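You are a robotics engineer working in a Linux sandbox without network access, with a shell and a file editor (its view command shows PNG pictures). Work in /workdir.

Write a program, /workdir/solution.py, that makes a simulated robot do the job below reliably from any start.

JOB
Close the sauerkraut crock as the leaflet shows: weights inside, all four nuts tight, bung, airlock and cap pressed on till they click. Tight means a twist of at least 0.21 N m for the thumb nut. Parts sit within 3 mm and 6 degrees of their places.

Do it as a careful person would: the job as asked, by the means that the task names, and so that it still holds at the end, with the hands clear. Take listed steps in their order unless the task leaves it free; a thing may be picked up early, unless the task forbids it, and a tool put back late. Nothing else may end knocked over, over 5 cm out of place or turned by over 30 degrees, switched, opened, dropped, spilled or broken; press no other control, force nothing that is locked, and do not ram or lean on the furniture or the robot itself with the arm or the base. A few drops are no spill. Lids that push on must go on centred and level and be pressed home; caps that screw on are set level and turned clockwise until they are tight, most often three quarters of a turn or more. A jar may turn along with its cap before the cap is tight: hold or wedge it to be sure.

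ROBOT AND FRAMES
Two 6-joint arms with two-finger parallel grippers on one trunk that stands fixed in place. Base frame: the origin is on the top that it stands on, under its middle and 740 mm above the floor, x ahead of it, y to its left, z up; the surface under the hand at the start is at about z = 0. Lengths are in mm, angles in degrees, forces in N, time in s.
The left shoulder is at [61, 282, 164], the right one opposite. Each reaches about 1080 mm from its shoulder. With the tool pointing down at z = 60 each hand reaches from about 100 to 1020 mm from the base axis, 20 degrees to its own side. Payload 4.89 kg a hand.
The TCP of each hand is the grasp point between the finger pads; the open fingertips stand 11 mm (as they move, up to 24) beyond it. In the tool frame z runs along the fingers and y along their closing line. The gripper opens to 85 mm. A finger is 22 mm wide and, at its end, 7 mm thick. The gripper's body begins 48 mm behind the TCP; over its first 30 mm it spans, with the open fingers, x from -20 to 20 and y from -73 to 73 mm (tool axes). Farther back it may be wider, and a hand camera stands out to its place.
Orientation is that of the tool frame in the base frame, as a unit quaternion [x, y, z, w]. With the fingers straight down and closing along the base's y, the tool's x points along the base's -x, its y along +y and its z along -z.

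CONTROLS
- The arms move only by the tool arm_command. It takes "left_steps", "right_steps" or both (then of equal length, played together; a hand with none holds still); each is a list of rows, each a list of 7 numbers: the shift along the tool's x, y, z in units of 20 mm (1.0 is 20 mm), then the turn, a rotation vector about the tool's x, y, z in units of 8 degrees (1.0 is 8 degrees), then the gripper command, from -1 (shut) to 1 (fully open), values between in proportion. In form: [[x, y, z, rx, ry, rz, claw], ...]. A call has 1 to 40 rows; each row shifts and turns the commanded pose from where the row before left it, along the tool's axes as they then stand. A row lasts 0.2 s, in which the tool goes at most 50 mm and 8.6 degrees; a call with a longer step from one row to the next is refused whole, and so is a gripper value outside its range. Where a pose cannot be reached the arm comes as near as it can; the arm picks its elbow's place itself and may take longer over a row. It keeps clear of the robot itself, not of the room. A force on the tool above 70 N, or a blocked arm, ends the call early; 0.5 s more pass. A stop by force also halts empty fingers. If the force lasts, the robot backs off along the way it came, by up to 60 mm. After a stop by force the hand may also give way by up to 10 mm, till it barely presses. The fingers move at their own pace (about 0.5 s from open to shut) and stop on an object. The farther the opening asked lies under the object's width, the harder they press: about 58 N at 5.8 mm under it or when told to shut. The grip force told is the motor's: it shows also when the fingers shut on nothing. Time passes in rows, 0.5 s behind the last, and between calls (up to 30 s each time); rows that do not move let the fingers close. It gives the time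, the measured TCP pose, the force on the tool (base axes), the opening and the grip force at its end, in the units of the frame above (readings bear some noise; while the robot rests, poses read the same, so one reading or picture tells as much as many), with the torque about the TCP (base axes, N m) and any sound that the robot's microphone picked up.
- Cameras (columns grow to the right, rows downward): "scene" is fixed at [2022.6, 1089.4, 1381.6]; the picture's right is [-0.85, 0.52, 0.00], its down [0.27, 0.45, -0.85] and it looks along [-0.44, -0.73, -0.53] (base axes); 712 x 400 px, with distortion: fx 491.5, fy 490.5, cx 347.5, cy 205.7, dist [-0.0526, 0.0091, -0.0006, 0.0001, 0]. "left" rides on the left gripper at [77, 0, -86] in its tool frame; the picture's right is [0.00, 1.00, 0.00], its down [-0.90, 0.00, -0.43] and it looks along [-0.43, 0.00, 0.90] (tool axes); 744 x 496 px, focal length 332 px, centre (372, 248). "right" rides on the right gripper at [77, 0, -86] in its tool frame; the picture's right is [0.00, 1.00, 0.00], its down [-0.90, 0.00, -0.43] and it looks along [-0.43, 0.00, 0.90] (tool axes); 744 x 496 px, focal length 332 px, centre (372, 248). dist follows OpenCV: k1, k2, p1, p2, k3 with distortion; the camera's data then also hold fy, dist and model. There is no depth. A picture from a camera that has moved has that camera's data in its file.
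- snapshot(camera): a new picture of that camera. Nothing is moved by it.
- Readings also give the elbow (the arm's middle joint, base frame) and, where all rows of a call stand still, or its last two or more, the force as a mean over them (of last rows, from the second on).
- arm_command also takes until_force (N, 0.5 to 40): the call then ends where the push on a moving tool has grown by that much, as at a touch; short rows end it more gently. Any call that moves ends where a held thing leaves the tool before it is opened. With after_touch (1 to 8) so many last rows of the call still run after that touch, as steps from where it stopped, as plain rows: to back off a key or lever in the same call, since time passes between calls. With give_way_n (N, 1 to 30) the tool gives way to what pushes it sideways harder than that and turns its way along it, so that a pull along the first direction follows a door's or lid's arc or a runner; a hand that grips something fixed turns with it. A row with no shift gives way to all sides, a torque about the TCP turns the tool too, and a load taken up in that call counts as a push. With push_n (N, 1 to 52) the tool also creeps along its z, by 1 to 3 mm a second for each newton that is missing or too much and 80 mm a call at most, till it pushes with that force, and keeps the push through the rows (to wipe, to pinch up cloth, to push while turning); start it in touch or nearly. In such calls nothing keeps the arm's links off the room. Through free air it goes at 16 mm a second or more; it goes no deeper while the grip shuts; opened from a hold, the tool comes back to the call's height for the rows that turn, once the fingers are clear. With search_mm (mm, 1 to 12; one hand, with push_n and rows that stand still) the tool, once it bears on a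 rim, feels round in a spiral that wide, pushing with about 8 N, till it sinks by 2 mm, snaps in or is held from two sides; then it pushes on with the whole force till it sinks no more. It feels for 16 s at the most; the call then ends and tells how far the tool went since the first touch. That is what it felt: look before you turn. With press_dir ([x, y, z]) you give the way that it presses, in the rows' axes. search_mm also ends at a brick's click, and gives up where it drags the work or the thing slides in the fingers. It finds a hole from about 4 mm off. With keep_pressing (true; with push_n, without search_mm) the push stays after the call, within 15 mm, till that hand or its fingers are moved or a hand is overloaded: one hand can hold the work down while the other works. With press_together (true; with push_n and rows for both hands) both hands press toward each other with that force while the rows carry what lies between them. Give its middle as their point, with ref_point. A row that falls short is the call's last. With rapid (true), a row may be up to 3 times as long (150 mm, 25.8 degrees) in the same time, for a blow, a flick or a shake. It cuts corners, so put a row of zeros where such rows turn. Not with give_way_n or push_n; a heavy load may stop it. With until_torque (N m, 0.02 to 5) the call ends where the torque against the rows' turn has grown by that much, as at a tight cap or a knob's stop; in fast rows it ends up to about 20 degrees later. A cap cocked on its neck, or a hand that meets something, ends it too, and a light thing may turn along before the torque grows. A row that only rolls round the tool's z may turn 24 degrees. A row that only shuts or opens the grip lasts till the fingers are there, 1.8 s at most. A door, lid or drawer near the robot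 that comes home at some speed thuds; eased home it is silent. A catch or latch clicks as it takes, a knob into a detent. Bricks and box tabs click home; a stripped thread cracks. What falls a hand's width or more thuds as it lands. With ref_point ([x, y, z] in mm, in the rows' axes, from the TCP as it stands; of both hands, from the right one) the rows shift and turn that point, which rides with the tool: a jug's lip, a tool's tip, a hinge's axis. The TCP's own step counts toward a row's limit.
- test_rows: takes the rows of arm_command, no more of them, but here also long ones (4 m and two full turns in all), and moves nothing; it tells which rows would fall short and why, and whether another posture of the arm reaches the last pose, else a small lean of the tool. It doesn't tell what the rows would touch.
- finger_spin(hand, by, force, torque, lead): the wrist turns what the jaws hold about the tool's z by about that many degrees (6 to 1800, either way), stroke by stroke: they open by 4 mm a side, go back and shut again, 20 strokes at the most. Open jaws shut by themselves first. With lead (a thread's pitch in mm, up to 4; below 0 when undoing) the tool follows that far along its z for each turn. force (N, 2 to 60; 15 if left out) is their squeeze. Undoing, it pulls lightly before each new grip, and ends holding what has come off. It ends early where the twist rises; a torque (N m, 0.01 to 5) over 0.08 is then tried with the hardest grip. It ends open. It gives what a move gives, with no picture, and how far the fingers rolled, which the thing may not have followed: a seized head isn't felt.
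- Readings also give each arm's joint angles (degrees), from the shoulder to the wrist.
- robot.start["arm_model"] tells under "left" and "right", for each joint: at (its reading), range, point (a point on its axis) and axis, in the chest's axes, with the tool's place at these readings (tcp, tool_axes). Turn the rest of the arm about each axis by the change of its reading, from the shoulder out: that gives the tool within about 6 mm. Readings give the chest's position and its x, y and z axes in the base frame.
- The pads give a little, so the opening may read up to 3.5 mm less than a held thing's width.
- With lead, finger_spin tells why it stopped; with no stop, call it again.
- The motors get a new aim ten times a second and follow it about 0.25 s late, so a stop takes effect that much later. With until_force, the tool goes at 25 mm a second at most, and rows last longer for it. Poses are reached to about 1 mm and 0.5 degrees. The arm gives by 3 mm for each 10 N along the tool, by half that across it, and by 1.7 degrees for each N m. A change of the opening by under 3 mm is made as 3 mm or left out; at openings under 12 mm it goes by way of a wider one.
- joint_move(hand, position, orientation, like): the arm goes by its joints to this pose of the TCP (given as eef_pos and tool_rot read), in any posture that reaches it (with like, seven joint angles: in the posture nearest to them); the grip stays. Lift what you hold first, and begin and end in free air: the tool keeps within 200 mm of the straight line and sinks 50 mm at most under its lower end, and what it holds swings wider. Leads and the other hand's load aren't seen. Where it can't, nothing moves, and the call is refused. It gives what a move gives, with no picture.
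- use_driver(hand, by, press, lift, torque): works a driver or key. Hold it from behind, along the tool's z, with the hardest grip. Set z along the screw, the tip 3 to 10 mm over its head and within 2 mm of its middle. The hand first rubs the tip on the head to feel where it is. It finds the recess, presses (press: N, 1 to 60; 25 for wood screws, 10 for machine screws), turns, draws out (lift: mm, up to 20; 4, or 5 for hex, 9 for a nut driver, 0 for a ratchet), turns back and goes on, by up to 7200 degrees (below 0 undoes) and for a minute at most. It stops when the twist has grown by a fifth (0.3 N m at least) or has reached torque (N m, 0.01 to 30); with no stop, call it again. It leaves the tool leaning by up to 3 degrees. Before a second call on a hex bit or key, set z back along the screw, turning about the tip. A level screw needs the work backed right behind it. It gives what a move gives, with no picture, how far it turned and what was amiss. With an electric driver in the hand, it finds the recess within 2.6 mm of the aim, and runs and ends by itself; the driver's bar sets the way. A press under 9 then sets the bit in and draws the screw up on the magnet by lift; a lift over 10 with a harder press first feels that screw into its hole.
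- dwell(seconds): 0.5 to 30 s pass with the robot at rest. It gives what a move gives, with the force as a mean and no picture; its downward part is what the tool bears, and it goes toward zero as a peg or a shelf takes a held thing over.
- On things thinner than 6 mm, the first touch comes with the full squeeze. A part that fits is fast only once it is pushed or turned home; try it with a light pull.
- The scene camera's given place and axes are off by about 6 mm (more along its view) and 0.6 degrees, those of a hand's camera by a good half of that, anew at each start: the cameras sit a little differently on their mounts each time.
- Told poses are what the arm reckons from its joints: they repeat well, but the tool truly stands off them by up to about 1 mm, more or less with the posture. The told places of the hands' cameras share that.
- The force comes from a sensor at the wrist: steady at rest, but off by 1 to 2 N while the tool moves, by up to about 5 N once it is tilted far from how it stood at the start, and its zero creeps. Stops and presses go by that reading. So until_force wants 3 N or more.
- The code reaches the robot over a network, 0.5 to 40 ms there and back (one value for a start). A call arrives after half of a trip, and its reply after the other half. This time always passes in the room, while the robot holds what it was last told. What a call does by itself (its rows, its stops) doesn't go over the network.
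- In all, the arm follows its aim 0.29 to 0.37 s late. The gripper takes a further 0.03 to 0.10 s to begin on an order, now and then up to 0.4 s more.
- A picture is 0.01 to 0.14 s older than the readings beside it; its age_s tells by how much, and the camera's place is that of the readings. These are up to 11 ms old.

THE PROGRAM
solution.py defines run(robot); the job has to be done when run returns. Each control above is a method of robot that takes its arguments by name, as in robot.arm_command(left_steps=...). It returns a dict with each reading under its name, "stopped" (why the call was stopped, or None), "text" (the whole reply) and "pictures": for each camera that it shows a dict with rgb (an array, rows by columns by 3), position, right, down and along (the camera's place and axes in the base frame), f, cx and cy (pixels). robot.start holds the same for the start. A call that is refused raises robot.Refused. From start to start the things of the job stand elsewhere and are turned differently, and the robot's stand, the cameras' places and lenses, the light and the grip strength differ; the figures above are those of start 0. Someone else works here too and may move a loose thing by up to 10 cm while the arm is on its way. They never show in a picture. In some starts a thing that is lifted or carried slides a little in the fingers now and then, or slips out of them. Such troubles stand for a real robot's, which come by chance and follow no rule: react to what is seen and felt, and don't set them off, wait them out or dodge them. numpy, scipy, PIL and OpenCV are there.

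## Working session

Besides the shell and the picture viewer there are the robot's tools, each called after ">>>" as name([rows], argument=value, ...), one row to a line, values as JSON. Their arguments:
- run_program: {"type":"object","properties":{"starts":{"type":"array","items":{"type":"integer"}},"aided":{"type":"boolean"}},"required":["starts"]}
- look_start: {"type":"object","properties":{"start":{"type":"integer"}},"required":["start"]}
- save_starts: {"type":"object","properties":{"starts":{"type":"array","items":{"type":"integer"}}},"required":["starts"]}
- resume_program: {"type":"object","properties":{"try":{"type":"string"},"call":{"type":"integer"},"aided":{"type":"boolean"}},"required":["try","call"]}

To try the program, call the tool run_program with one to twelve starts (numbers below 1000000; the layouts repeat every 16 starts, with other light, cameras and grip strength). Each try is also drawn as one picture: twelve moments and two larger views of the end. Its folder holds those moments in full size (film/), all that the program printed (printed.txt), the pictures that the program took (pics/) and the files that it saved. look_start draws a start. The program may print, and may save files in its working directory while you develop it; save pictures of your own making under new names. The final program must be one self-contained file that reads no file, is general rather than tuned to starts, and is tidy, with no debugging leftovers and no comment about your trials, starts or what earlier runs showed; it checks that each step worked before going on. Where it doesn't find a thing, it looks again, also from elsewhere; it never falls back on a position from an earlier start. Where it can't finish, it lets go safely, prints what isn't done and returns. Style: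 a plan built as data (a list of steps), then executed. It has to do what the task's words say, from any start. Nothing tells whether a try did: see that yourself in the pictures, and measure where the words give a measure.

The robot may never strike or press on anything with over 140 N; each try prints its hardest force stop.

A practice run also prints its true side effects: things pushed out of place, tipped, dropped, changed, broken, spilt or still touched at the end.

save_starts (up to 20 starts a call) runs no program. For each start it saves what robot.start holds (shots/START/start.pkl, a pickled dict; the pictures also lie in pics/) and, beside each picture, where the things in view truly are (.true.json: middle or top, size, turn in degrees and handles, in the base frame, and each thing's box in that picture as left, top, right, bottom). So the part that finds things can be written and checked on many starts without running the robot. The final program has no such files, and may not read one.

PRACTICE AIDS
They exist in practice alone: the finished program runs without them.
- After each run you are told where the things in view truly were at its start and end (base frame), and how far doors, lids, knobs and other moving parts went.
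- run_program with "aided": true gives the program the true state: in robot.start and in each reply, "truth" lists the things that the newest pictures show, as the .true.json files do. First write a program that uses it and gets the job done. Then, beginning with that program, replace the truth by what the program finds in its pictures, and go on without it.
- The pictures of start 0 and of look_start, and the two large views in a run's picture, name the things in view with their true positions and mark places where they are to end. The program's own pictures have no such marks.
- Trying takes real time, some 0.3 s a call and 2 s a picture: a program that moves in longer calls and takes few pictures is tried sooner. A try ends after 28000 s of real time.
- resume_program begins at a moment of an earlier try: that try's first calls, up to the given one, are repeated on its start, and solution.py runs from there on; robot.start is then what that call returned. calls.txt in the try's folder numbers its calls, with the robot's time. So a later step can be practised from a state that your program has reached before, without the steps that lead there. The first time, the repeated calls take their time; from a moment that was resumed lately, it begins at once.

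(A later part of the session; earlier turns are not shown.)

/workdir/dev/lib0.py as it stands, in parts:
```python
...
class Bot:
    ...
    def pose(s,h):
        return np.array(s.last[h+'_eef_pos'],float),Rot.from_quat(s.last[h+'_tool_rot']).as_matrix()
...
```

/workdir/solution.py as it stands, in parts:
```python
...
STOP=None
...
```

```bash
cd /workdir; cat > dev/tr.sh <<'E'
#!/bin/bash
# tr.sh run from to
awk -v a=$2 -v b=$3 '{ if ($1 ~ /^[0-9]+$/) n=$1; if (n>=a && n<=b && $2!="snap") print }' /workdir/runs/$1/trace.txt | sed "s/arm_co //; s/_steps'//; s/'//g; s/stopped in row/STOP/; s/the force on the tool changed by as much as was asked.*/touch/; s/; the commanded pose.*//; s/until_force/uf/; s/ F=\[/ [/; s/, /,/g" | cut -c1-200
E
chmod +x dev/tr.sh; dev/tr.sh 018_start13 26 104 | grep -v "   S "
```

```text
26 t=72.4 {right: 11} p=[634.9,-385.5,195.8] w=85.2 g=0.1 [-0.2,0.4,-0.2] 
      T yellow t-shirt [390.0,-602.0,22.0] yaw None tilt None z None
28 t=76.3 {right: 16,uf: 8} p=[637.2,-383.9,119.3] w=85.2 g=0.0 [0.1,0.0,0.3] 
30 t=77.9 {right: 1} p=[636.1,-384.8,119.4] w=85.2 g=0.0 [-0.1,0.2,0.1] 
31 t=79.2 {right: 1} p=[636.1,-384.8,119.4] w=24.0 g=0.1 [-0.2,0.0,0.1] 
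32 t=83.5 {right: 18,uf: 5} p=[635.7,-384.7,49.0] w=24.0 g=0.1 [-0.1,0.5,0.2] 
33 t=84.6 {right: 1} p=[635.7,-384.7,49.0] w=13.9 g=47.5 [-0.1,0.5,0.5] 
34 t=86.9 {right: 8} p=[635.4,-384.6,119.1] w=13.9 g=46.7 [0.0,0.2,-2.0] 
      T stoneware weight [631.0,-385.0,92.0] yaw 82.0 tilt 0 z [74.0,110.0]
35 t=91.5 {right: 19} p=[469.2,67.6,259.9] w=13.9 g=47.0 [-0.2,0.1,-1.8] 
      T stoneware weight [465.0,66.0,233.0] yaw 94.0 tilt 0 z [215.0,251.0]
37 t=92.8 {right: 3} p=[473.6,32.6,218.8] w=13.9 g=46.6 [-0.1,0.2,-1.7] 
      T stoneware weight [469.0,31.0,192.0] yaw 93.0 tilt 0 z [174.0,210.0]
>>   in hand [-0.6  0.2  1.6 -0.6 -1.   0.2] (0.61)
39 t=93.9 {right: 1} p=[472.7,33.1,218.5] w=13.9 g=47.3 [-0.1,0.1,-1.6] 
40 t=99.8 {right: 26,uf: 4} p=[473.7,31.7,143.0] w=13.9 g=46.8 [-0.3,-0.1,-1.8] 
      T stoneware weight [470.0,29.0,116.0] yaw 94.0 tilt 1 z [97.0,135.0]
41 t=101.8 {right: 7,uf: 4} p=[473.9,31.7,133.7] w=13.9 g=47.1 [0.1,0.1,-1.5] STOP 7 (right hand): touch
      T stoneware weight [470.0,30.0,107.0] yaw 94.0 tilt 1 z [88.0,126.0]
>>   touch at -0.7
42 t=102.9 {right: 1} p=[473.9,31.6,133.7] w=24.4 g=0.0 [0.0,-0.1,0.1] 
43 t=104.8 {right: 6} p=[473.7,31.6,204.1] w=24.4 g=0.1 [-0.1,-0.3,-0.2] 
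44 t=106.3 {right: 1} p=[473.7,31.6,203.9] w=85.2 g=0.0 [-0.3,-0.1,-0.2] 
46 t=110.3 {right: 16} p=[462.7,33.7,196.3] w=85.2 g=0.1 [0.0,-0.1,0.1] 
>>   weight: off by [-2.  -0.2 -0.2] mm,tilted 1.0,turned 0.7 degrees (0.62)
==== step 2 at call 47
>> put weight 2 in the crock
48 t=112.9 {right: 8} p=[459.8,-189.2,195.6] w=85.2 g=0.0 [0.2,0.3,-0.2] 
50 t=116.8 {right: 16,uf: 8} p=[459.7,-188.9,119.2] w=85.2 g=0.1 [-0.2,-0.1,0.1] 
52 t=118.2 {right: 1} p=[460.4,-189.2,118.2] w=85.2 g=0.1 [-0.1,0.2,0.8] 
53 t=119.8 {right: 1} p=[460.3,-189.2,118.2] w=24.4 g=0.1 [-0.2,0.4,0.7] 
54 t=124.1 {right: 18,uf: 5} p=[459.8,-189.8,48.3] w=24.4 g=0.1 [0.4,0.1,0.4] 
55 t=125.2 {right: 1} p=[459.8,-189.8,48.3] w=13.9 g=46.5 [0.6,0.0,0.3] 
56 t=127.5 {right: 8} p=[459.7,-189.4,118.8] w=13.9 g=46.8 [0.2,0.2,-2.2] 
      T stoneware weight [456.0,-193.0,92.0] yaw 139.0 tilt 0 z [74.0,111.0]
57 t=132.8 {right: 23} p=[519.1,69.7,256.0] w=13.9 g=47.0 [-0.5,-0.1,-2.1] 
      T stoneware weight [524.0,69.0,230.0] yaw -87.0 tilt 0 z [211.0,248.0]
59 t=134.2 {right: 3} p=[519.3,35.1,218.1] w=13.9 g=46.8 [0.2,0.3,-1.8] 
      T stoneware weight [524.0,35.0,192.0] yaw -86.0 tilt 0 z [173.0,210.0]
>>   in hand [ 0.  -0.6 -0.1 -0.7 -0.2  0.7] (0.68)
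61 t=135.2 {right: 1} p=[518.7,34.8,218.4] w=13.9 g=47.0 [-0.1,0.5,-1.9] 
62 t=141.3 {right: 27,uf: 4} p=[518.1,35.1,140.5] w=13.9 g=46.6 [0.1,-0.2,-1.3] 
      T stoneware weight [523.0,35.0,114.0] yaw -86.0 tilt 1 z [95.0,133.0]
63 t=143.3 {right: 7,uf: 4} p=[518.2,35.1,132.6] w=13.9 g=46.5 [-0.1,-0.2,-1.6] STOP 7 (right hand): touch
      T stoneware weight [523.0,35.0,107.0] yaw -86.0 tilt 1 z [88.0,125.0]
>>   touch at 0.2
64 t=144.4 {right: 1} p=[518.2,35.1,132.7] w=24.4 g=0.0 [-0.2,-0.2,0.5] 
65 t=146.3 {right: 6} p=[517.7,35.1,203.1] w=24.4 g=0.0 [-0.2,-0.1,-0.1] 
66 t=148.0 {right: 1} p=[517.7,35.1,203.0] w=85.2 g=0.0 [0.1,-0.1,-0.2] 
68 t=152.0 {right: 16} p=[506.9,37.2,196.5] w=85.2 g=0.1 [0.1,-0.3,0.0] 
>>   weight: off by [ 0.2 -0.1  0.3] mm,tilted 0.5,turned 0.9 degrees (0.65)
==== step 3 at call 69
>> lay the gasket on the rim
70 t=158.0 {right: 13} p=[430.9,-393.5,196.0] w=85.2 g=0.1 [0.0,0.0,-0.1] 
72 t=162.4 {right: 18,uf: 8} p=[431.5,-393.4,108.4] w=85.2 g=0.0 [-0.5,0.2,0.4] 
74 t=163.6 {right: 1} p=[425.8,-388.1,106.8] w=85.2 g=0.0 [0.3,-0.3,-0.1] 
75 t=165.3 {right: 1} p=[425.3,-388.2,107.0] w=21.1 g=0.0 [0.1,-0.5,-0.1] 
76 t=169.6 {right: 18,uf: 5} p=[425.8,-388.3,36.9] w=21.1 g=0.1 [0.0,0.0,0.2] 
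      T basket tray [335.0,-545.0,-362.0] yaw 90.0 tilt 0 z [-377.0,-347.0]
77 t=170.7 {right: 1} p=[425.7,-388.3,36.9] w=10.0 g=46.5 [-0.1,0.1,0.9] 
78 t=172.8 {right: 7} p=[425.1,-388.2,106.5] w=10.0 g=46.6 [0.0,-0.1,-0.6] 
      T crock gasket [477.0,-348.0,85.0] yaw 82.0 tilt 0 z [81.0,89.0]
79 t=176.8 {right: 16} p=[533.9,-30.4,239.0] w=10.0 g=47.1 [-0.1,-0.2,-0.3] 
      T crock gasket [530.0,35.0,218.0] yaw 138.0 tilt 0 z [214.0,222.0]
81 t=178.2 {right: 3} p=[500.5,-33.2,198.7] w=10.0 g=46.8 [0.3,-0.1,0.1] 
      T crock gasket [497.0,32.0,178.0] yaw 138.0 tilt 0 z [174.0,182.0]
>>   in hand [-0.5 -0.5 -0.6 -0.7  0.2  0.4] (0.72)
83 t=179.3 {right: 1} p=[499.7,-31.6,199.4] w=10.0 g=47.0 [0.2,-0.2,0.2] 
84 t=182.4 {right: 12,uf: 4} p=[499.9,-31.7,164.8] w=10.0 g=46.4 [0.0,0.0,0.0] 
      T crock gasket [496.0,33.0,143.0] yaw 138.0 tilt 1 z [138.0,147.0]
85 t=184.2 {right: 7,uf: 4} p=[499.9,-31.8,158.5] w=10.0 g=46.6 [-0.1,-0.1,1.1] STOP 6 (right hand): touch
      T crock gasket [496.0,33.0,136.0] yaw 138.0 tilt 1 z [132.0,141.0]
>>   touch at 0.9
86 t=185.3 {right: 1} p=[499.9,-31.8,158.4] w=20.8 g=0.1 [0.1,0.0,0.2] 
      T crock gasket [496.0,33.0,134.0] yaw 139.0 tilt 0 z [130.0,137.0]
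87 t=187.2 {right: 6} p=[500.1,-31.5,228.9] w=20.8 g=0.0 [-0.1,-0.2,-0.1] 
88 t=188.5 {right: 1} p=[500.1,-31.5,228.8] w=84.8 g=0.0 [-0.1,-0.1,-0.2] 
90 t=191.4 {right: 11} p=[489.8,43.5,218.9] w=84.8 g=0.0 [-0.1,-0.2,0.0] 
>>   gasket: off by [-0.1  0.5  0.3] mm,tilted 0.7,turned 0.0 degrees (0.65)
==== step 4 at call 91
>> set the lid over the studs
92 t=196.7 {right: 13} p=[630.6,-218.2,194.2] w=84.8 g=0.1 [0.3,-0.1,0.3] 
94 t=200.8 {right: 17,uf: 8} p=[630.5,-218.1,110.7] w=84.8 g=0.0 [0.0,-0.1,0.1] 
96 t=202.0 {right: 1} p=[629.6,-218.9,110.8] w=84.8 g=0.0 [0.1,0.0,0.5] 
97 t=203.1 {right: 1} p=[629.5,-218.9,110.7] w=52.0 g=0.1 [0.1,0.1,0.5] 
98 t=207.4 {right: 18,uf: 5} p=[629.6,-219.0,40.8] w=52.0 g=0.0 [0.2,0.2,0.0] 
      T crock lid [559.0,-212.0,19.0] yaw 83.0 tilt 0 z [4.0,34.0]
99 t=208.7 {right: 1} p=[629.6,-219.1,40.7] w=0.0 g=34.6 [0.1,0.1,0.1] 
100 t=210.0 {right: 1} p=[629.5,-219.1,40.6] w=52.0 g=0.1 [0.1,0.2,-0.1] 
>>   setback: the fingers missed the lid
101 t=215.4 {right: 23} p=[289.2,-310.5,649.2] w=52.0 g=0.1 [0.3,0.1,-0.4] 
102 t=216.3 {left: 1} p=[290.4,309.9,649.9] w=85.2 g=0.1 [0.1,0.0,-0.4] 
103 t=219.0 {left: 10} p=[420.5,219.8,399.7] w=85.2 g=0.0 [1.6,1.6,1.2] 
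```

```bash
cd /workdir; dev/tr.sh 018_start13 126 243 | grep -v "   S "
```

```text
127 t=284.2 {right: 21} p=[559.0,-212.1,194.7] w=84.8 g=0.0 [0.1,0.6,0.0] 
129 t=288.4 {right: 17,uf: 8} p=[559.0,-211.8,111.1] w=84.8 g=0.0 [0.2,-0.1,0.0] 
131 t=289.6 {right: 1} p=[559.0,-211.8,111.1] w=84.8 g=0.0 [0.2,0.2,0.1] 
132 t=290.9 {right: 1} p=[559.0,-211.8,111.0] w=52.0 g=0.1 [0.1,0.4,0.3] 
133 t=295.2 {right: 18,uf: 5} p=[559.3,-212.2,40.7] w=52.0 g=0.1 [0.4,-0.1,0.4] 
134 t=297.0 {right: 1} p=[559.2,-212.2,40.8] w=42.0 g=46.1 [0.5,0.0,0.8] 
135 t=299.3 {right: 8} p=[559.1,-211.8,111.4] w=42.0 g=47.1 [-0.1,0.1,-1.6] 
      T crock lid [559.0,-212.0,89.0] yaw 83.0 tilt 0 z [74.0,104.0]
136 t=302.7 {right: 13} p=[524.8,53.6,249.7] w=42.0 g=46.1 [0.2,-0.1,-1.7] 
      T crock lid [525.0,53.0,228.0] yaw 93.0 tilt 0 z [212.0,243.0]
138 t=304.0 {right: 3} p=[495.8,33.4,210.7] w=42.0 g=46.1 [0.5,0.5,-1.5] 
      T crock lid [496.0,33.0,189.0] yaw 93.0 tilt 0 z [174.0,204.0]
>>   in hand [ 0.3  0.2 -0.6  0.1 -0.5  0. ] (0.58)
140 t=305.1 {right: 1} p=[497.1,33.5,210.7] w=42.0 g=46.7 [0.3,0.2,-1.6] 
141 t=307.8 {right: 10,uf: 4} p=[496.1,32.9,180.2] w=42.0 g=46.1 [0.2,0.2,-1.2] 
      T crock lid [496.0,33.0,158.0] yaw 93.0 tilt 1 z [143.0,174.0]
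142 t=309.6 {right: 7,uf: 4} p=[496.5,32.9,174.0] w=42.0 g=46.2 [0.4,0.1,-1.2] STOP 6 (right hand): touch
      T crock lid [496.0,33.0,152.0] yaw 93.0 tilt 0 z [137.0,167.0]
>>   touch at 0.8
143 t=310.7 {right: 1} p=[496.6,32.9,174.0] w=52.4 g=0.0 [0.3,0.3,0.4] 
144 t=312.6 {right: 6} p=[496.3,32.9,244.1] w=52.4 g=0.1 [0.1,0.0,-0.1] 
145 t=313.7 {right: 1} p=[496.4,32.9,244.1] w=85.2 g=0.0 [0.5,0.2,-0.1] 
147 t=317.7 {right: 16} p=[491.6,44.6,232.4] w=85.2 g=0.1 [0.1,0.0,0.3] 
>>   lid: off by [-0.4  0.2  0.5] mm,tilted 0.2,turned 0.2 degrees (0.59)
==== step 5 at call 148
>> start nut 1 on its stud
149 t=324.4 {right: 16} p=[641.7,-53.2,201.9] w=85.2 g=0.1 [-0.1,0.4,-0.2] 
151 t=329.3 {right: 21,uf: 8} p=[642.2,-53.1,101.6] w=85.2 g=0.1 [0.1,0.1,0.2] 
153 t=331.3 {right: 1} p=[641.1,-53.0,100.6] w=85.2 g=0.0 [0.4,0.2,0.3] 
154 t=332.6 {right: 1} p=[641.1,-53.0,100.6] w=40.4 g=0.1 [0.2,0.4,0.4] 
155 t=336.9 {right: 18,uf: 5} p=[641.5,-52.7,31.2] w=40.4 g=0.1 [0.1,0.1,0.1] 
156 t=338.0 {right: 1} p=[641.5,-52.7,31.2] w=28.3 g=46.6 [0.0,0.3,0.2] 
157 t=340.1 {right: 7} p=[640.8,-53.1,100.9] w=28.3 g=46.9 [0.1,0.3,-0.1] 
      T thumb nut [640.0,-54.0,80.0] yaw 169.0 tilt 0 z [70.0,90.0]
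158 t=343.2 {right: 12} p=[467.0,100.6,251.0] w=28.3 g=46.7 [0.5,-0.2,0.2] 
      T thumb nut [466.0,100.0,230.0] yaw 153.0 tilt 0 z [219.0,240.0]
160 t=344.6 {right: 3} p=[434.0,89.9,212.0] w=28.3 g=47.0 [0.3,0.4,0.3] 
      T thumb nut [433.0,90.0,191.0] yaw 153.0 tilt 0 z [181.0,201.0]
>>   in hand [-0.2  0.3  1.6  0.6  4.8  0.2] (0.74)
162 t=345.6 {right: 1} p=[432.0,88.0,211.7] w=28.3 g=47.0 [0.7,0.1,0.0] 
      T thumb nut [433.0,88.0,190.0] yaw 152.0 tilt 5 z [179.0,202.0]
163 t=347.5 {right: 6,uf: 4} p=[432.0,88.2,195.2] w=28.3 g=47.0 [0.5,0.2,0.1] 
      T thumb nut [433.0,89.0,174.0] yaw 152.0 tilt 5 z [162.0,186.0]
164 t=349.5 {right: 7,uf: 4} p=[432.2,88.2,186.0] w=28.3 g=46.9 [0.6,0.0,0.5] STOP 7 (right hand): touch
      T thumb nut [433.0,89.0,165.0] yaw 153.0 tilt 0 z [155.0,175.0]
>>   touch at -1.7
165 t=350.6 {right: 1} p=[432.2,88.2,185.9] w=39.6 g=0.1 [0.6,0.3,0.2] 
166 t=352.5 {right: 6} p=[431.6,87.9,255.8] w=39.6 g=0.0 [0.4,0.0,-0.2] 
167 t=353.8 {right: 1} p=[431.6,87.9,255.9] w=85.2 g=0.0 [0.5,0.5,0.0] 
169 t=357.8 {right: 16} p=[433.0,100.8,252.2] w=85.2 g=0.0 [0.5,0.0,0.2] 
>>   nut: off by [0.3 0.2 6. ] mm,tilted 1.4,turned 0.0 degrees (0.68)
171 t=362.2 {right: 17} p=[433.0,88.6,230.2] w=85.2 g=0.0 [0.2,0.1,0.6] 
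173 t=363.1 {right: 1,uf: 8} p=[433.1,88.7,230.2] w=85.2 g=0.1 [0.6,0.0,0.3] 
175 t=364.1 {right: 1} p=[433.8,88.2,230.1] w=85.2 g=0.2 [0.3,0.3,0.3] 
176 t=365.5 {right: 1} p=[434.0,88.2,230.0] w=40.0 g=0.2 [0.0,0.5,0.3] 
177 t=368.6 {right: 12,uf: 5} p=[434.1,88.4,184.2] w=40.0 g=0.0 [0.1,0.0,0.5] 
178 t=438.3 finger {by: 1620.0,lead: 1.0,torque: 0.08} p=[432.2,88.3,181.4] w=44.4 g=0.1 [0.3,0.1,0.7] fingers rolled: 1040.0 | strokes: 7
      T thumb nut [432.0,88.0,162.0] yaw -166.0 tilt 0 z [152.0,172.0]
179 t=489.1 finger {by: 580.0,lead: 1.0,torque: 0.08} p=[432.0,88.4,179.5] w=44.4 g=0.0 [0.3,-0.2,0.4] fingers rolled: 580.0 | strokes: 5
      T thumb nut [432.0,88.0,160.0] yaw -25.0 tilt 0 z [150.0,170.0]
>>   nut turned by 1620 degrees,1620 in all
180 t=490.0 {right: 1} p=[432.0,88.4,179.5] w=44.4 g=0.0 [0.2,-0.1,0.4] 
181 t=491.5 {right: 4} p=[432.1,88.4,249.7] w=44.4 g=0.2 [0.3,0.1,0.3] 
182 t=493.3 {right: 1} p=[432.1,88.4,249.6] w=85.2 g=0.0 [0.2,-0.1,0.2] 
184 t=497.2 {right: 16} p=[430.1,99.6,248.0] w=85.2 g=0.1 [0.2,-0.2,0.5] 
>>   nut: off by [0.2 0.1 1.1] mm,tilted 1.0,turned 0.0 degrees (0.68)
==== step 6 at call 185
>> start nut 2 on its stud
186 t=504.3 {right: 17} p=[289.4,-310.9,648.3] w=85.2 g=0.1 [0.4,0.1,0.0] 
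187 t=508.6 {left: 18} p=[654.1,77.2,204.3] w=85.2 g=0.2 [-0.2,0.4,-0.3] 
189 t=513.5 {left: 21,uf: 8} p=[655.9,78.6,102.0] w=85.2 g=0.1 [-0.1,0.4,-0.1] 
191 t=516.6 {left: 1} p=[654.5,79.8,101.2] w=85.2 g=0.1 [-0.2,0.2,-0.1] 
192 t=517.7 {left: 1} p=[654.4,79.6,101.0] w=40.4 g=0.0 [0.1,0.1,-0.1] 
193 t=522.0 {left: 18,uf: 5} p=[654.4,79.4,30.7] w=40.4 g=0.1 [-0.2,0.3,-0.1] 
194 t=523.2 {left: 1} p=[654.4,79.5,30.7] w=29.5 g=46.5 [-0.2,0.1,0.2] 
195 t=525.3 {left: 7} p=[654.2,79.2,100.7] w=29.5 g=46.4 [0.1,0.4,-0.4] 
      T thumb nut [654.0,79.0,80.0] yaw 160.0 tilt 0 z [70.0,90.0]
196 t=528.0 {left: 10} p=[578.2,-50.8,254.4] w=29.5 g=47.0 [-0.3,0.3,-0.3] 
      T thumb nut [578.0,-51.0,234.0] yaw 154.0 tilt 0 z [224.0,244.0]
198 t=529.3 {left: 3} p=[559.0,-22.3,214.4] w=29.5 g=47.0 [-0.4,-0.1,-0.3] 
      T thumb nut [559.0,-22.0,194.0] yaw 154.0 tilt 0 z [184.0,204.0]
>>   in hand [-1.5  0.   2.4 -0.1  2.7 -0.2] (0.74)
200 t=530.4 {left: 1} p=[557.0,-19.8,214.7] w=29.5 g=46.1 [-0.2,0.3,-0.2] 
      T thumb nut [557.0,-21.0,194.0] yaw 154.0 tilt 3 z [183.0,205.0]
201 t=532.5 {left: 7,uf: 4} p=[557.4,-20.2,195.4] w=29.5 g=46.9 [-0.2,0.0,-0.2] 
      T thumb nut [558.0,-21.0,175.0] yaw 154.0 tilt 3 z [164.0,186.0]
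202 t=534.2 {left: 7,uf: 4} p=[557.7,-20.3,189.3] w=29.5 g=46.5 [0.9,-0.8,-0.9] STOP 6 (left hand): touch
      T thumb nut [558.0,-21.0,169.0] yaw 154.0 tilt 3 z [158.0,180.0]
>>   touch at 1.4
203 t=535.0 {left: 1} p=[560.8,-23.6,202.0] w=40.4 g=0.0 [-0.5,0.1,-0.2] heard: thud,thud,thud,thud | stops so far: 1,the hardest at 312 N | STOP 1 (left hand): the force on the tool passed its limit 
      T kraut crock [475.0,19.0,81.0] yaw 113.0 tilt 0 z [0.0,161.0]
      T stoneware weight [502.0,30.0,106.0] yaw -63.0 tilt 0 z [88.0,124.0]
      T stoneware weight [448.0,9.0,106.0] yaw 112.0 tilt 0 z [88.0,124.0]
      T crock gasket [475.0,19.0,134.0] yaw 159.0 tilt 0 z [130.0,137.0]
      T crock lid [475.0,18.0,152.0] yaw 113.0 tilt 0 z [137.0,167.0]
      T thumb nut [325.0,590.0,45.0] yaw 95.0 tilt 57 z [23.0,67.0]
      T thumb nut [397.0,51.0,160.0] yaw -7.0 tilt 0 z [150.0,170.0]
204 t=536.9 {left: 6} p=[560.9,-23.6,272.1] w=40.4 g=0.2 [-0.2,0.0,-0.2] heard: thud,thud,thud,thud | stops so far: 1,the hardest at 312 N
      T thumb nut [859.0,1036.0,-725.0] yaw -25.0 tilt 90 z [-742.0,-708.0]
      T airlock cup [533.0,358.0,21.0] yaw -109.0 tilt 90 z [1.0,41.0]
205 t=538.0 {left: 1} p=[560.9,-23.6,272.0] w=85.2 g=0.0 [-0.2,0.2,-0.2] stops so far: 1,the hardest at 312 N
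      T thumb nut [1608.0,682.0,-725.0] yaw -26.0 tilt 90 z [-746.0,-704.0]
      T thumb nut [1615.0,679.0,-725.0] yaw -26.0 tilt 90 z [-745.0,-706.0]
207 t=542.0 {left: 16} p=[551.6,-30.9,250.6] w=85.2 g=0.0 [-0.3,0.3,0.0] stops so far: 1,the hardest at 312 N
      T thumb nut [3900.0,-471.0,-725.0] yaw 152.0 tilt 90 z [-746.0,-704.0]
      T thumb nut [3905.0,-474.0,-725.0] yaw 152.0 tilt 90 z [-746.0,-705.0]
>>   setback: the lid is not where it was
209 t=546.2 {left: 17} p=[289.7,310.0,649.2] w=85.2 g=0.1 [-0.2,0.2,-0.3] stops so far: 1,the hardest at 312 N
      T thumb nut [4974.0,-1073.0,-727.0] yaw 126.0 tilt 43 z [-747.0,-707.0]
210 t=547.1 {left: 1} p=[290.0,310.0,649.1] w=85.2 g=0.1 [-0.2,0.2,0.0] stops so far: 1,the hardest at 312 N
211 t=549.8 {left: 10} p=[419.0,220.3,399.4] w=85.2 g=0.1 [1.6,1.8,1.3] stops so far: 1,the hardest at 312 N
213 t=552.6 {left: 10} p=[451.0,219.9,409.8] w=85.2 g=0.1 [0.5,0.4,0.1] stops so far: 1,the hardest at 312 N
215 t=555.3 {left: 10} p=[290.6,310.4,650.1] w=85.2 g=0.0 [-0.3,-0.1,-0.5] stops so far: 1,the hardest at 312 N
216 t=556.2 {right: 1} p=[289.2,-311.0,648.6] w=85.2 g=0.1 [1.0,-0.4,-0.1] stops so far: 1,the hardest at 312 N
217 t=558.9 {right: 10} p=[419.6,-220.8,400.0] w=85.2 g=0.0 [0.8,-0.6,0.3] stops so far: 1,the hardest at 312 N
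219 t=561.7 {right: 10} p=[449.4,-219.2,410.7] w=85.2 g=0.0 [0.5,-0.2,0.5] stops so far: 1,the hardest at 312 N
221 t=564.4 {right: 10} p=[288.6,-311.0,648.7] w=85.2 g=0.0 [0.7,-0.3,0.1] stops so far: 1,the hardest at 312 N
222 t=570.3 {left: 14} p=[375.9,75.4,266.9] w=85.2 g=0.0 [-0.8,-0.1,-0.1] stops so far: 1,the hardest at 312 N
224 t=573.5 {left: 12} p=[476.4,67.7,242.5] w=85.2 g=0.1 [-0.3,0.3,0.1] stops so far: 1,the hardest at 312 N
226 t=576.8 {left: 13} p=[581.4,66.7,266.6] w=85.2 g=0.0 [0.1,0.8,0.1] stops so far: 1,the hardest at 312 N
228 t=582.9 {left: 24} p=[290.7,307.3,650.4] w=85.2 g=0.0 [-0.2,0.2,-0.2] stops so far: 1,the hardest at 312 N
229 t=586.9 {right: 16} p=[359.5,38.1,267.3] w=85.2 g=0.0 [0.4,-0.3,0.7] stops so far: 1,the hardest at 312 N
231 t=590.0 {right: 12} p=[442.7,-22.5,244.7] w=85.2 g=0.0 [1.1,0.2,1.0] stops so far: 1,the hardest at 312 N
233 t=593.4 {right: 13} p=[523.9,-87.3,268.5] w=85.2 g=0.0 [1.2,0.0,0.9] stops so far: 1,the hardest at 312 N
235 t=614.4 {right: 19} p=[552.8,-13.0,230.3] w=85.2 g=0.0 [0.8,-0.4,0.3] stops so far: 1,the hardest at 312 N
237 t=615.3 {right: 1,uf: 8} p=[553.9,-13.6,230.2] w=85.2 g=0.1 [0.8,-0.4,0.5] stops so far: 1,the hardest at 312 N
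239 t=616.3 {right: 1} p=[553.9,-13.6,230.2] w=85.2 g=0.1 [0.8,-0.4,0.5] stops so far: 1,the hardest at 312 N
240 t=617.6 {right: 1} p=[553.9,-13.6,230.1] w=40.4 g=0.1 [0.8,-0.4,0.5] stops so far: 1,the hardest at 312 N
241 t=620.7 {right: 12,uf: 5} p=[554.0,-13.5,184.3] w=40.4 g=0.0 [0.7,-0.2,0.6] stops so far: 1,the hardest at 312 N
242 t=623.5 finger {by: 1620.0,lead: 1.0,torque: 0.08} p=[553.7,-13.4,185.0] w=0.0 g=33.6 [0.6,0.1,0.8] stops so far: 1,the hardest at 312 N | fingers rolled: 0.0 | strokes: 0 | stopped: the jaws are 
>>   setback: the nut did not turn well (the jaws are shut,and hold nothing)
243 t=627.9 {right: 18} p=[287.3,-309.4,648.7] w=40.0 g=0.1 [0.8,0.3,0.1] stops so far: 1,the hardest at 312 N
```

```bash
cd /workdir; sed -i 's/ | cut -c1-200/ | sed "s\/stops so far[^|]*\/\/" | cut -c1-170/' dev/tr.sh; dev/tr.sh 018_start2 116 124; echo ...; dev/tr.sh 018_start2 150 173 | grep -v "   S "; echo ...;  dev/tr.sh 018_start2 198 217 | grep -v "   S "; echo ...; dev/tr.sh 018_start2 243 251;  echo ...; dev/tr.sh 018_start2 276 299
```

```text
117 t=237.3 {left: 20,uf: 8} p=[553.4,169.5,105.4] w=85.2 g=0.1 [0.5,0.3,0.0] 
119 t=240.6 {left: 1} p=[552.9,167.7,106.4] w=85.2 g=0.0 [0.2,-0.2,-0.1] 
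120 t=241.6 {left: 1} p=[553.1,167.8,105.5] w=40.0 g=0.1 [0.3,0.1,-0.1] 
121 t=245.8 {left: 18,uf: 5} p=[552.8,167.6,35.7] w=40.0 g=0.0 [-0.1,0.7,-0.2] 
      T thumb nut [518.0,231.0,14.0] yaw -162.0 tilt 0 z [4.0,24.0]
122 t=247.1 {left: 1} p=[552.8,167.6,35.7] w=0.0 g=45.3 [0.1,0.6,-0.2] 
123 t=248.1 {left: 1} p=[552.8,167.6,35.7] w=40.0 g=0.0 [0.0,0.7,0.1] 
>>   setback: the fingers missed the nut
124 t=253.3 {left: 23} p=[288.7,314.3,648.6] w=40.0 g=0.0 [0.1,0.2,-0.7] 
...
150 t=324.3 {right: 24} p=[290.0,-309.7,649.7] w=84.8 g=0.2 [0.2,-0.2,0.2] 
151 t=328.3 {left: 17} p=[636.7,217.6,202.9] w=84.8 g=0.0 [0.0,1.0,0.5] 
153 t=333.0 {left: 20,uf: 8} p=[636.8,217.8,106.9] w=84.8 g=0.1 [0.0,0.8,-0.4] 
155 t=335.3 {left: 1} p=[635.9,216.7,105.9] w=84.8 g=0.1 [-0.3,0.8,-0.2] 
156 t=336.3 {left: 1} p=[636.0,216.8,105.9] w=39.6 g=0.0 [0.1,0.3,-0.1] 
157 t=340.5 {left: 18,uf: 5} p=[636.4,216.8,35.7] w=39.6 g=0.0 [0.4,0.6,-0.5] 
158 t=341.6 {left: 1} p=[636.4,216.8,35.9] w=28.4 g=58.9 [-0.1,0.7,0.5] 
159 t=343.6 {left: 7} p=[636.0,217.1,105.6] w=28.4 g=59.2 [0.2,0.8,-1.0] 
      T thumb nut [638.0,217.0,84.0] yaw -174.0 tilt 0 z [74.0,94.0]
      T airlock cup [468.0,378.0,21.0] yaw 51.0 tilt 90 z [1.0,41.0]
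160 t=346.2 {left: 10} p=[593.3,79.7,252.7] w=28.4 g=59.2 [-0.3,0.9,0.0] 
      T thumb nut [595.0,80.0,231.0] yaw -171.0 tilt 0 z [221.0,241.0]
162 t=347.5 {left: 3} p=[559.5,84.3,213.1] w=28.4 g=58.5 [0.3,0.3,-0.8] 
      T thumb nut [561.0,84.0,191.0] yaw -171.0 tilt 0 z [181.0,201.0]
>>   in hand [-0.9 -0.3  0.9  0.1  5.3  0.4] (0.68)
164 t=348.6 {left: 1} p=[554.5,84.2,212.5] w=28.4 g=58.5 [-0.6,0.8,-0.2] 
      T thumb nut [558.0,84.0,191.0] yaw -171.0 tilt 5 z [179.0,203.0]
165 t=350.4 {left: 6,uf: 4} p=[554.7,83.9,195.9] w=28.4 g=57.7 [-0.1,-0.1,-0.2] 
      T thumb nut [559.0,84.0,174.0] yaw -171.0 tilt 5 z [163.0,186.0]
166 t=352.3 {left: 7,uf: 4} p=[555.2,84.1,188.1] w=28.4 g=58.3 [0.2,0.3,-0.3] STOP 7 (left hand): touch
      T thumb nut [559.0,84.0,166.0] yaw -171.0 tilt 5 z [155.0,178.0]
>>   touch at 0.5
167 t=353.4 {left: 1} p=[554.3,84.1,187.9] w=40.8 g=0.1 [0.3,1.0,-0.6] 
      T thumb nut [559.0,84.0,165.0] yaw -171.0 tilt 0 z [155.0,175.0]
168 t=355.2 {left: 6} p=[553.8,84.2,258.2] w=40.8 g=0.0 [-0.4,-0.1,-0.7] 
169 t=356.2 {left: 1} p=[553.8,84.2,258.1] w=85.2 g=0.0 [-0.4,-0.2,-0.6] 
171 t=360.1 {left: 16} p=[561.4,72.6,250.0] w=85.2 g=0.0 [0.2,1.3,0.3] 
>>   nut: off by [-2.1 -0.4  6.2] mm,tilted 6.1,turned 0.0 degrees (0.62)
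>>   setback: the nut does not sit at its place
173 t=364.1 {left: 16} p=[289.2,310.4,650.3] w=85.2 g=0.1 [0.1,0.5,-0.8] 
...
199 t=432.6 {right: 19} p=[288.3,-309.6,649.3] w=84.8 g=0.1 [-0.1,0.0,0.2] 
200 t=436.2 {left: 15} p=[517.2,232.3,203.3] w=85.2 g=0.1 [-0.3,0.8,-0.3] 
202 t=440.8 {left: 20,uf: 8} p=[517.3,231.0,105.1] w=85.2 g=0.0 [-0.2,0.4,-0.4] 
204 t=443.0 {left: 1} p=[526.4,231.8,104.3] w=85.2 g=0.1 [0.3,0.5,-0.5] 
205 t=444.2 {left: 1} p=[526.4,231.7,104.3] w=40.0 g=0.0 [0.0,0.7,-0.3] 
206 t=448.5 {left: 18,uf: 5} p=[519.2,229.9,34.2] w=40.0 g=0.0 [0.7,0.3,0.4] 
207 t=449.5 {left: 1} p=[519.2,229.8,34.4] w=28.7 g=58.4 [0.8,0.4,0.8] 
208 t=451.7 {left: 8} p=[526.7,232.0,104.4] w=28.7 g=58.6 [0.3,0.3,-0.7] 
      T thumb nut [526.0,232.0,84.0] yaw -162.0 tilt 0 z [74.0,94.0]
209 t=454.6 {left: 11} p=[593.5,79.2,253.6] w=28.7 g=58.5 [0.6,0.9,-1.2] 
      T thumb nut [595.0,79.0,233.0] yaw -172.0 tilt 6 z [222.0,245.0]
211 t=455.8 {left: 3} p=[558.8,84.0,214.1] w=28.7 g=59.3 [0.5,0.6,-0.3] 
      T thumb nut [560.0,84.0,194.0] yaw -172.0 tilt 6 z [182.0,206.0]
>>   in hand [-2.1 -0.9  0.3 -0.8 -1.9  1.2] (0.64)
213 t=456.8 {left: 1} p=[557.5,84.1,213.6] w=28.7 g=59.3 [0.3,0.2,-0.1] 
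      T thumb nut [558.0,84.0,193.0] yaw -170.0 tilt 4 z [182.0,205.0]
214 t=458.3 {left: 7,uf: 4} p=[557.5,84.1,205.7] w=28.7 g=58.6 [0.2,0.5,1.4] STOP 5 (left hand): touch
      T thumb nut [558.0,84.0,185.0] yaw -170.0 tilt 4 z [174.0,197.0]
215 t=475.6 {left: 8,push_n: 8,search_mm: 3} p=[554.9,86.1,205.0] w=28.4 g=59.0 [-1.3,-1.5,8.1] the left tool went since the first touch: [-2.5,1.8,-0.7]
      T thumb nut [555.0,86.0,185.0] yaw -171.0 tilt 1 z [174.0,195.0]
>>   touch at 17.5
>>   setback: the nut does not go to its place
216 t=477.4 {left: 6} p=[524.3,232.4,221.8] w=28.4 g=58.9 [0.5,-0.3,-0.4] 
      T thumb nut [524.0,232.0,202.0] yaw -161.0 tilt 2 z [191.0,212.0]
217 t=482.8 {left: 24,uf: 5} p=[526.3,231.4,103.2] w=28.4 g=58.9 [-0.1,0.8,-0.4] 
      T thumb nut [525.0,231.0,83.0] yaw -161.0 tilt 2 z [72.0,94.0]
...
243 t=537.5 {right: 12} p=[492.9,-32.3,244.9] w=84.8 g=0.1 [-0.5,0.0,0.5] 
245 t=540.8 {right: 13} p=[591.8,-67.4,267.7] w=84.8 g=0.1 [-0.7,0.7,1.0] 
247 t=573.5 {right: 32} p=[729.0,-507.5,205.8] w=84.8 g=0.0 [-1.1,0.0,-0.3] 
249 t=579.0 {right: 24,uf: 8} p=[727.7,-506.8,91.1] w=84.8 g=0.1 [-0.7,-0.1,-0.1] the right upper arm leant on something,up to 5 N
>>   setback: the nut is not where it was
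251 t=587.2 {right: 23} p=[287.8,-306.1,647.5] w=84.8 g=0.0 [-0.4,-0.1,0.2] 
...
277 t=655.6 {right: 24} p=[292.9,-311.4,651.2] w=84.8 g=0.0 [0.0,0.2,0.4] 
278 t=659.3 {left: 15} p=[515.5,225.3,202.9] w=85.2 g=0.0 [0.1,0.5,-0.6] 
280 t=663.9 {left: 20,uf: 8} p=[516.1,226.9,104.4] w=85.2 g=0.1 [0.0,0.1,0.2] 
282 t=666.0 {left: 1} p=[516.3,229.2,106.0] w=85.2 g=0.2 [-0.1,-0.1,0.1] 
283 t=667.3 {left: 1} p=[516.3,229.2,105.9] w=40.0 g=0.0 [0.1,-0.1,-0.1] 
284 t=671.5 {left: 18,uf: 5} p=[516.7,229.3,35.4] w=40.0 g=0.1 [0.3,0.9,0.3] 
285 t=672.5 {left: 1} p=[516.6,229.3,35.5] w=29.6 g=58.1 [0.2,0.5,0.1] 
286 t=674.5 {left: 7} p=[516.2,229.1,105.9] w=29.6 g=58.2 [0.4,0.1,-0.7] 
      T thumb nut [517.0,230.0,85.0] yaw -161.0 tilt 0 z [75.0,95.0]
287 t=677.4 {left: 11} p=[591.7,72.1,252.7] w=29.6 g=59.0 [-0.2,0.8,-0.4] 
      T thumb nut [592.0,72.0,231.0] yaw -169.0 tilt 0 z [221.0,241.0]
289 t=678.6 {left: 3} p=[558.4,85.8,213.2] w=29.6 g=58.9 [-0.1,0.5,0.0] 
      T thumb nut [559.0,86.0,192.0] yaw -169.0 tilt 0 z [182.0,202.0]
>>   in hand [-2.3  0.4  2.3  0.8  2.  -0.9] (0.63)
291 t=679.6 {left: 1} p=[556.2,84.0,212.6] w=29.6 g=58.3 [-0.1,0.2,0.1] 
      T thumb nut [558.0,84.0,191.0] yaw -170.0 tilt 2 z [181.0,202.0]
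292 t=681.0 {left: 6,uf: 4} p=[556.3,84.1,206.1] w=29.6 g=58.4 [-0.5,0.1,0.6] STOP 4 (left hand): touch
      T thumb nut [558.0,84.0,185.0] yaw -170.0 tilt 2 z [174.0,195.0]
293 t=698.2 {left: 8,push_n: 8,search_mm: 3} p=[559.4,84.3,205.8] w=29.6 g=58.8 [-1.9,4.0,7.2] the left tool went since the first touch: [3.2,0.3,-0.4]
      T thumb nut [561.0,85.0,184.0] yaw -170.0 tilt 1 z [174.0,195.0]
>>   touch at 17.1
>>   setback: the nut does not go to its place
294 t=700.1 {left: 6} p=[514.4,227.6,221.6] w=29.6 g=58.7 [0.5,0.1,-0.4] 
      T thumb nut [515.0,228.0,200.0] yaw -160.0 tilt 2 z [190.0,211.0]
295 t=705.5 {left: 24,uf: 5} p=[517.5,229.4,106.9] w=29.6 g=58.8 [0.2,0.2,-0.1] 
296 t=711.2 {left: 25,uf: 4} p=[517.9,229.6,35.4] w=29.6 g=58.4 [-0.2,0.3,0.8] STOP 25 (left hand): touch
297 t=712.3 {left: 1} p=[517.9,229.6,35.3] w=40.5 g=0.1 [-0.4,0.5,0.2] 
298 t=714.1 {left: 6} p=[517.5,229.4,106.0] w=40.5 g=0.2 [-0.2,0.2,-1.0] 
299 t=718.5 {left: 19} p=[288.1,307.9,649.7] w=40.5 g=0.1 [0.3,0.2,-0.5] 
>> FAILED sim 718 real 941 calls 299
```

```bash
cd /workdir; dev/tr.sh 018_start9 78 90; echo ...; dev/tr.sh 018_start9 111 114; echo ...;  dev/tr.sh 018_start9 136 144; echo; grep ">>" runs/018_start0/trace.txt | cut -c1-120
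```

```text
78 t=177.0 {right: 18,uf: 5} p=[458.5,-360.7,37.7] w=20.8 g=0.1 [-0.4,0.3,-0.7] 
      T basket tray [335.0,-495.0,-362.0] yaw 90.0 tilt 0 z [-377.0,-347.0]
79 t=178.1 {right: 1} p=[458.5,-360.7,37.8] w=10.5 g=58.4 [0.2,0.2,-0.8] 
80 t=180.1 {right: 7} p=[457.9,-360.4,107.8] w=10.5 g=58.6 [-0.1,-0.1,-1.1] 
      T crock gasket [498.0,-309.0,86.0] yaw 94.0 tilt 0 z [82.0,89.0]
81 t=184.0 {right: 16} p=[461.5,23.6,239.8] w=10.5 g=58.5 [0.3,-0.2,-0.8] 
      T crock gasket [457.0,89.0,217.0] yaw 136.0 tilt 0 z [213.0,221.0]
83 t=185.3 {right: 3} p=[426.9,21.3,200.2] w=10.5 g=58.2 [-0.2,0.1,-0.6] 
      T crock gasket [422.0,87.0,178.0] yaw 136.0 tilt 0 z [174.0,182.0]
>>   in hand [-0.7 -0.7 -0.5 -0.6 -0.1  0.1] (0.71)
85 t=186.4 {right: 1} p=[426.9,21.3,201.1] w=10.5 g=58.7 [-0.5,-0.1,-0.3] 
86 t=189.4 {right: 12,uf: 4} p=[427.5,21.6,166.7] w=0.0 g=45.9 [0.1,0.2,0.0] 
      T crock gasket [421.0,86.0,134.0] yaw 139.0 tilt 0 z [130.0,138.0]
>>   setback: the gasket slipped out of the fingers
87 t=189.8 {right: 18} p=[427.6,21.5,166.3] w=0.0 g=46.9 [0.1,0.2,0.0] STOP 1 (right hand): the held thing left the tool
>>   setback: the right arm was held up
88 t=194.1 {right: 18} p=[289.6,-308.5,650.9] w=0.0 g=47.5 [-0.1,0.3,0.0] 
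89 t=194.9 {left: 1} p=[289.5,308.1,650.3] w=85.3 g=0.0 [-0.2,-0.2,-0.1] 
90 t=197.6 {left: 10} p=[419.4,220.5,399.7] w=85.3 g=0.1 [0.0,1.5,-1.5] 
...
112 t=241.1 {right: 13} p=[524.7,37.7,266.9] w=85.3 g=0.0 [-1.7,1.2,-0.7] 
>>   setback: no gasket is to be seen
114 t=262.9 {right: 24} p=[290.4,-310.3,651.1] w=85.3 g=0.1 [-0.4,0.4,-0.4] 
...
136 t=306.9 {right: 12} p=[387.3,46.9,246.1] w=85.3 g=0.1 [-0.5,0.4,-0.7] 
138 t=310.2 {right: 13} p=[470.0,-16.8,267.3] w=85.3 g=0.1 [-1.7,1.2,-0.3] 
140 t=334.2 {right: 27} p=[414.3,-375.5,195.1] w=85.3 g=0.0 [0.4,0.3,0.0] 
142 t=338.7 {right: 19,uf: 8} p=[414.7,-375.6,100.1] w=85.3 g=0.1 [-0.7,-0.3,-0.1] 
>>   setback: the gasket is not where it was
144 t=343.0 {right: 17} p=[290.5,-308.3,650.4] w=85.3 g=0.1 [-0.2,0.3,-0.4] 

>> find the crock and its parts
>> put weight 1 in the crock
>>   in hand [-0.1 -0.3  1.1 -0.2 -0.4 -0.6] (0.65)
>>   touch at -1.0
>>   weight: off by [-1.  -0.4 -0.5] mm, tilted 1.2, turned 0.7 degrees (0.60)
>> put weight 2 in the crock
>>   in hand [-0.7 -0.5 -0.4 -0.9 -0.6  0.6] (0.67)
>>   touch at 0.7
>>   weight: off by [1.4 1.5 0. ] mm, tilted 0.4, turned 1.0 degrees (0.69)
>> lay the gasket on the rim
>>   in hand [-1.4 -0.7 -0.4 -0.9 -0.   0.4] (0.71)
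>>   touch at -0.1
>>   gasket: off by [-0.2 -0.4 -0.1] mm, tilted 0.8, turned 0.0 degrees (0.66)
>> set the lid over the studs
>>   in hand [ 0.5  0.1  0.1 -0.2  0.3  0.1] (0.56)
>>   touch at 0.1
>>   lid: off by [-0.  -0.4  0.1] mm, tilted 0.4, turned 0.5 degrees (0.54)
>> start nut 1 on its stud
>>   in hand [ 0.6 -0.2 -0.1 -0.2  2.7  0.1] (0.65)
>>   touch at -0.4
>>   nut: off by [-0.4 -0.5  5.6] mm, tilted 0.9, turned 0.0 degrees (0.66)
>>   nut turned by 1620 degrees, 1620 in all
>>   nut: off by [ 0.  -0.9  0.5] mm, tilted 1.6, turned 0.0 degrees (0.66)
>> start nut 2 on its stud
>>   in hand [0.  0.5 0.3 0.1 3.  0.1] (0.70)
>>   touch at -0.2
>>   nut: off by [-0.9  0.9  5.6] mm, tilted 1.4, turned 0.0 degrees (0.79)
>>   nut turned by 1620 degrees, 1620 in all
>>   nut: off by [-0.5  0.9  0.7] mm, tilted 0.2, turned 0.0 degrees (0.71)
>> start nut 3 on its stud
>>   in hand [-0.3 -0.2  0.9 -0.3  1.4  0. ] (0.68)
>>   touch at -1.2
>>   nut: off by [0.5 1.8 6.1] mm, tilted 3.3, turned 0.0 degrees (0.61)
>>   nut turned by 1620 degrees, 1620 in all
>>   nut: off by [0.8 0.2 0.8] mm, tilted 1.5, turned 0.0 degrees (0.67)
>> start nut 4 on its stud
>>   in hand [ 0.3  0.2 -0.3  0.3  4.1 -0.2] (0.58)
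>>   touch at -0.4
>>   nut: off by [-1.   1.2  5.7] mm, tilted 2.9, turned 0.0 degrees (0.68)
>>   nut turned by 1620 degrees, 1620 in all
>>   nut: off by [-2.   0.5  1.6] mm, tilted 5.0, turned 0.0 degrees (0.62)
>> tighten the four nuts
>>   nut turned by 576 degrees, 2196 in all, to 0.3 N m
>>   nut turned by 512 degrees, 2132 in all, to 0.3 N m
>>   nut turned by 535 degrees, 2155 in all, to 0.3 N m
>>   nut turned by 507 degrees, 2127 in all, to 0.3 N m
>>   nut turned by 0 degrees, 2196 in all, to 0.3 N m
>>   nut turned by 9 degrees, 2141 in all, to 0.3 N m
>>   nut turned by 1 degrees, 2156 in all, to 0.3 N m
>>   nut turned by 0 degrees, 2127 in all, to 0.3 N m
>> press the bung into the lid
>>   in hand [-1.9  0.9  1.6  0.8  0.1  0. ] (0.54)
>>   touch at -5.2
>>   setback: the bung does not go to its place
>>   in hand [-1.8 -0.1  2.  -0.1 -0.   0. ] (0.52)
>>   touch at 0.9
>>   bung: off by [0.1 0.1 1.8] mm, tilted 0.4, turned 0.0 degrees (0.81)
>>   pushed 25: -5.0 snaps 1
>>   setback: the left arm was held up
>>   pushed 25: -4.5 snaps 0
>>   pushed 38: -4.6 snaps 0
>>   pushed 52: -4.6 snaps 0
>>   setback: the right arm was held up
>>   pushed 25: -4.4 snaps 0
>>   pushed 38: -4.5 snaps 0
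>>   pushed 52: -4.5 snaps 0
>>   setback: the right arm was held up
>>   pushed 25: -4.7 snaps 0
>>   pushed 38: -4.8 snaps 0
>>   pushed 52: -4.3 snaps 0
>>   setback: the bung did not click
>> FAILED sim 1685 real 2720 calls 546
```

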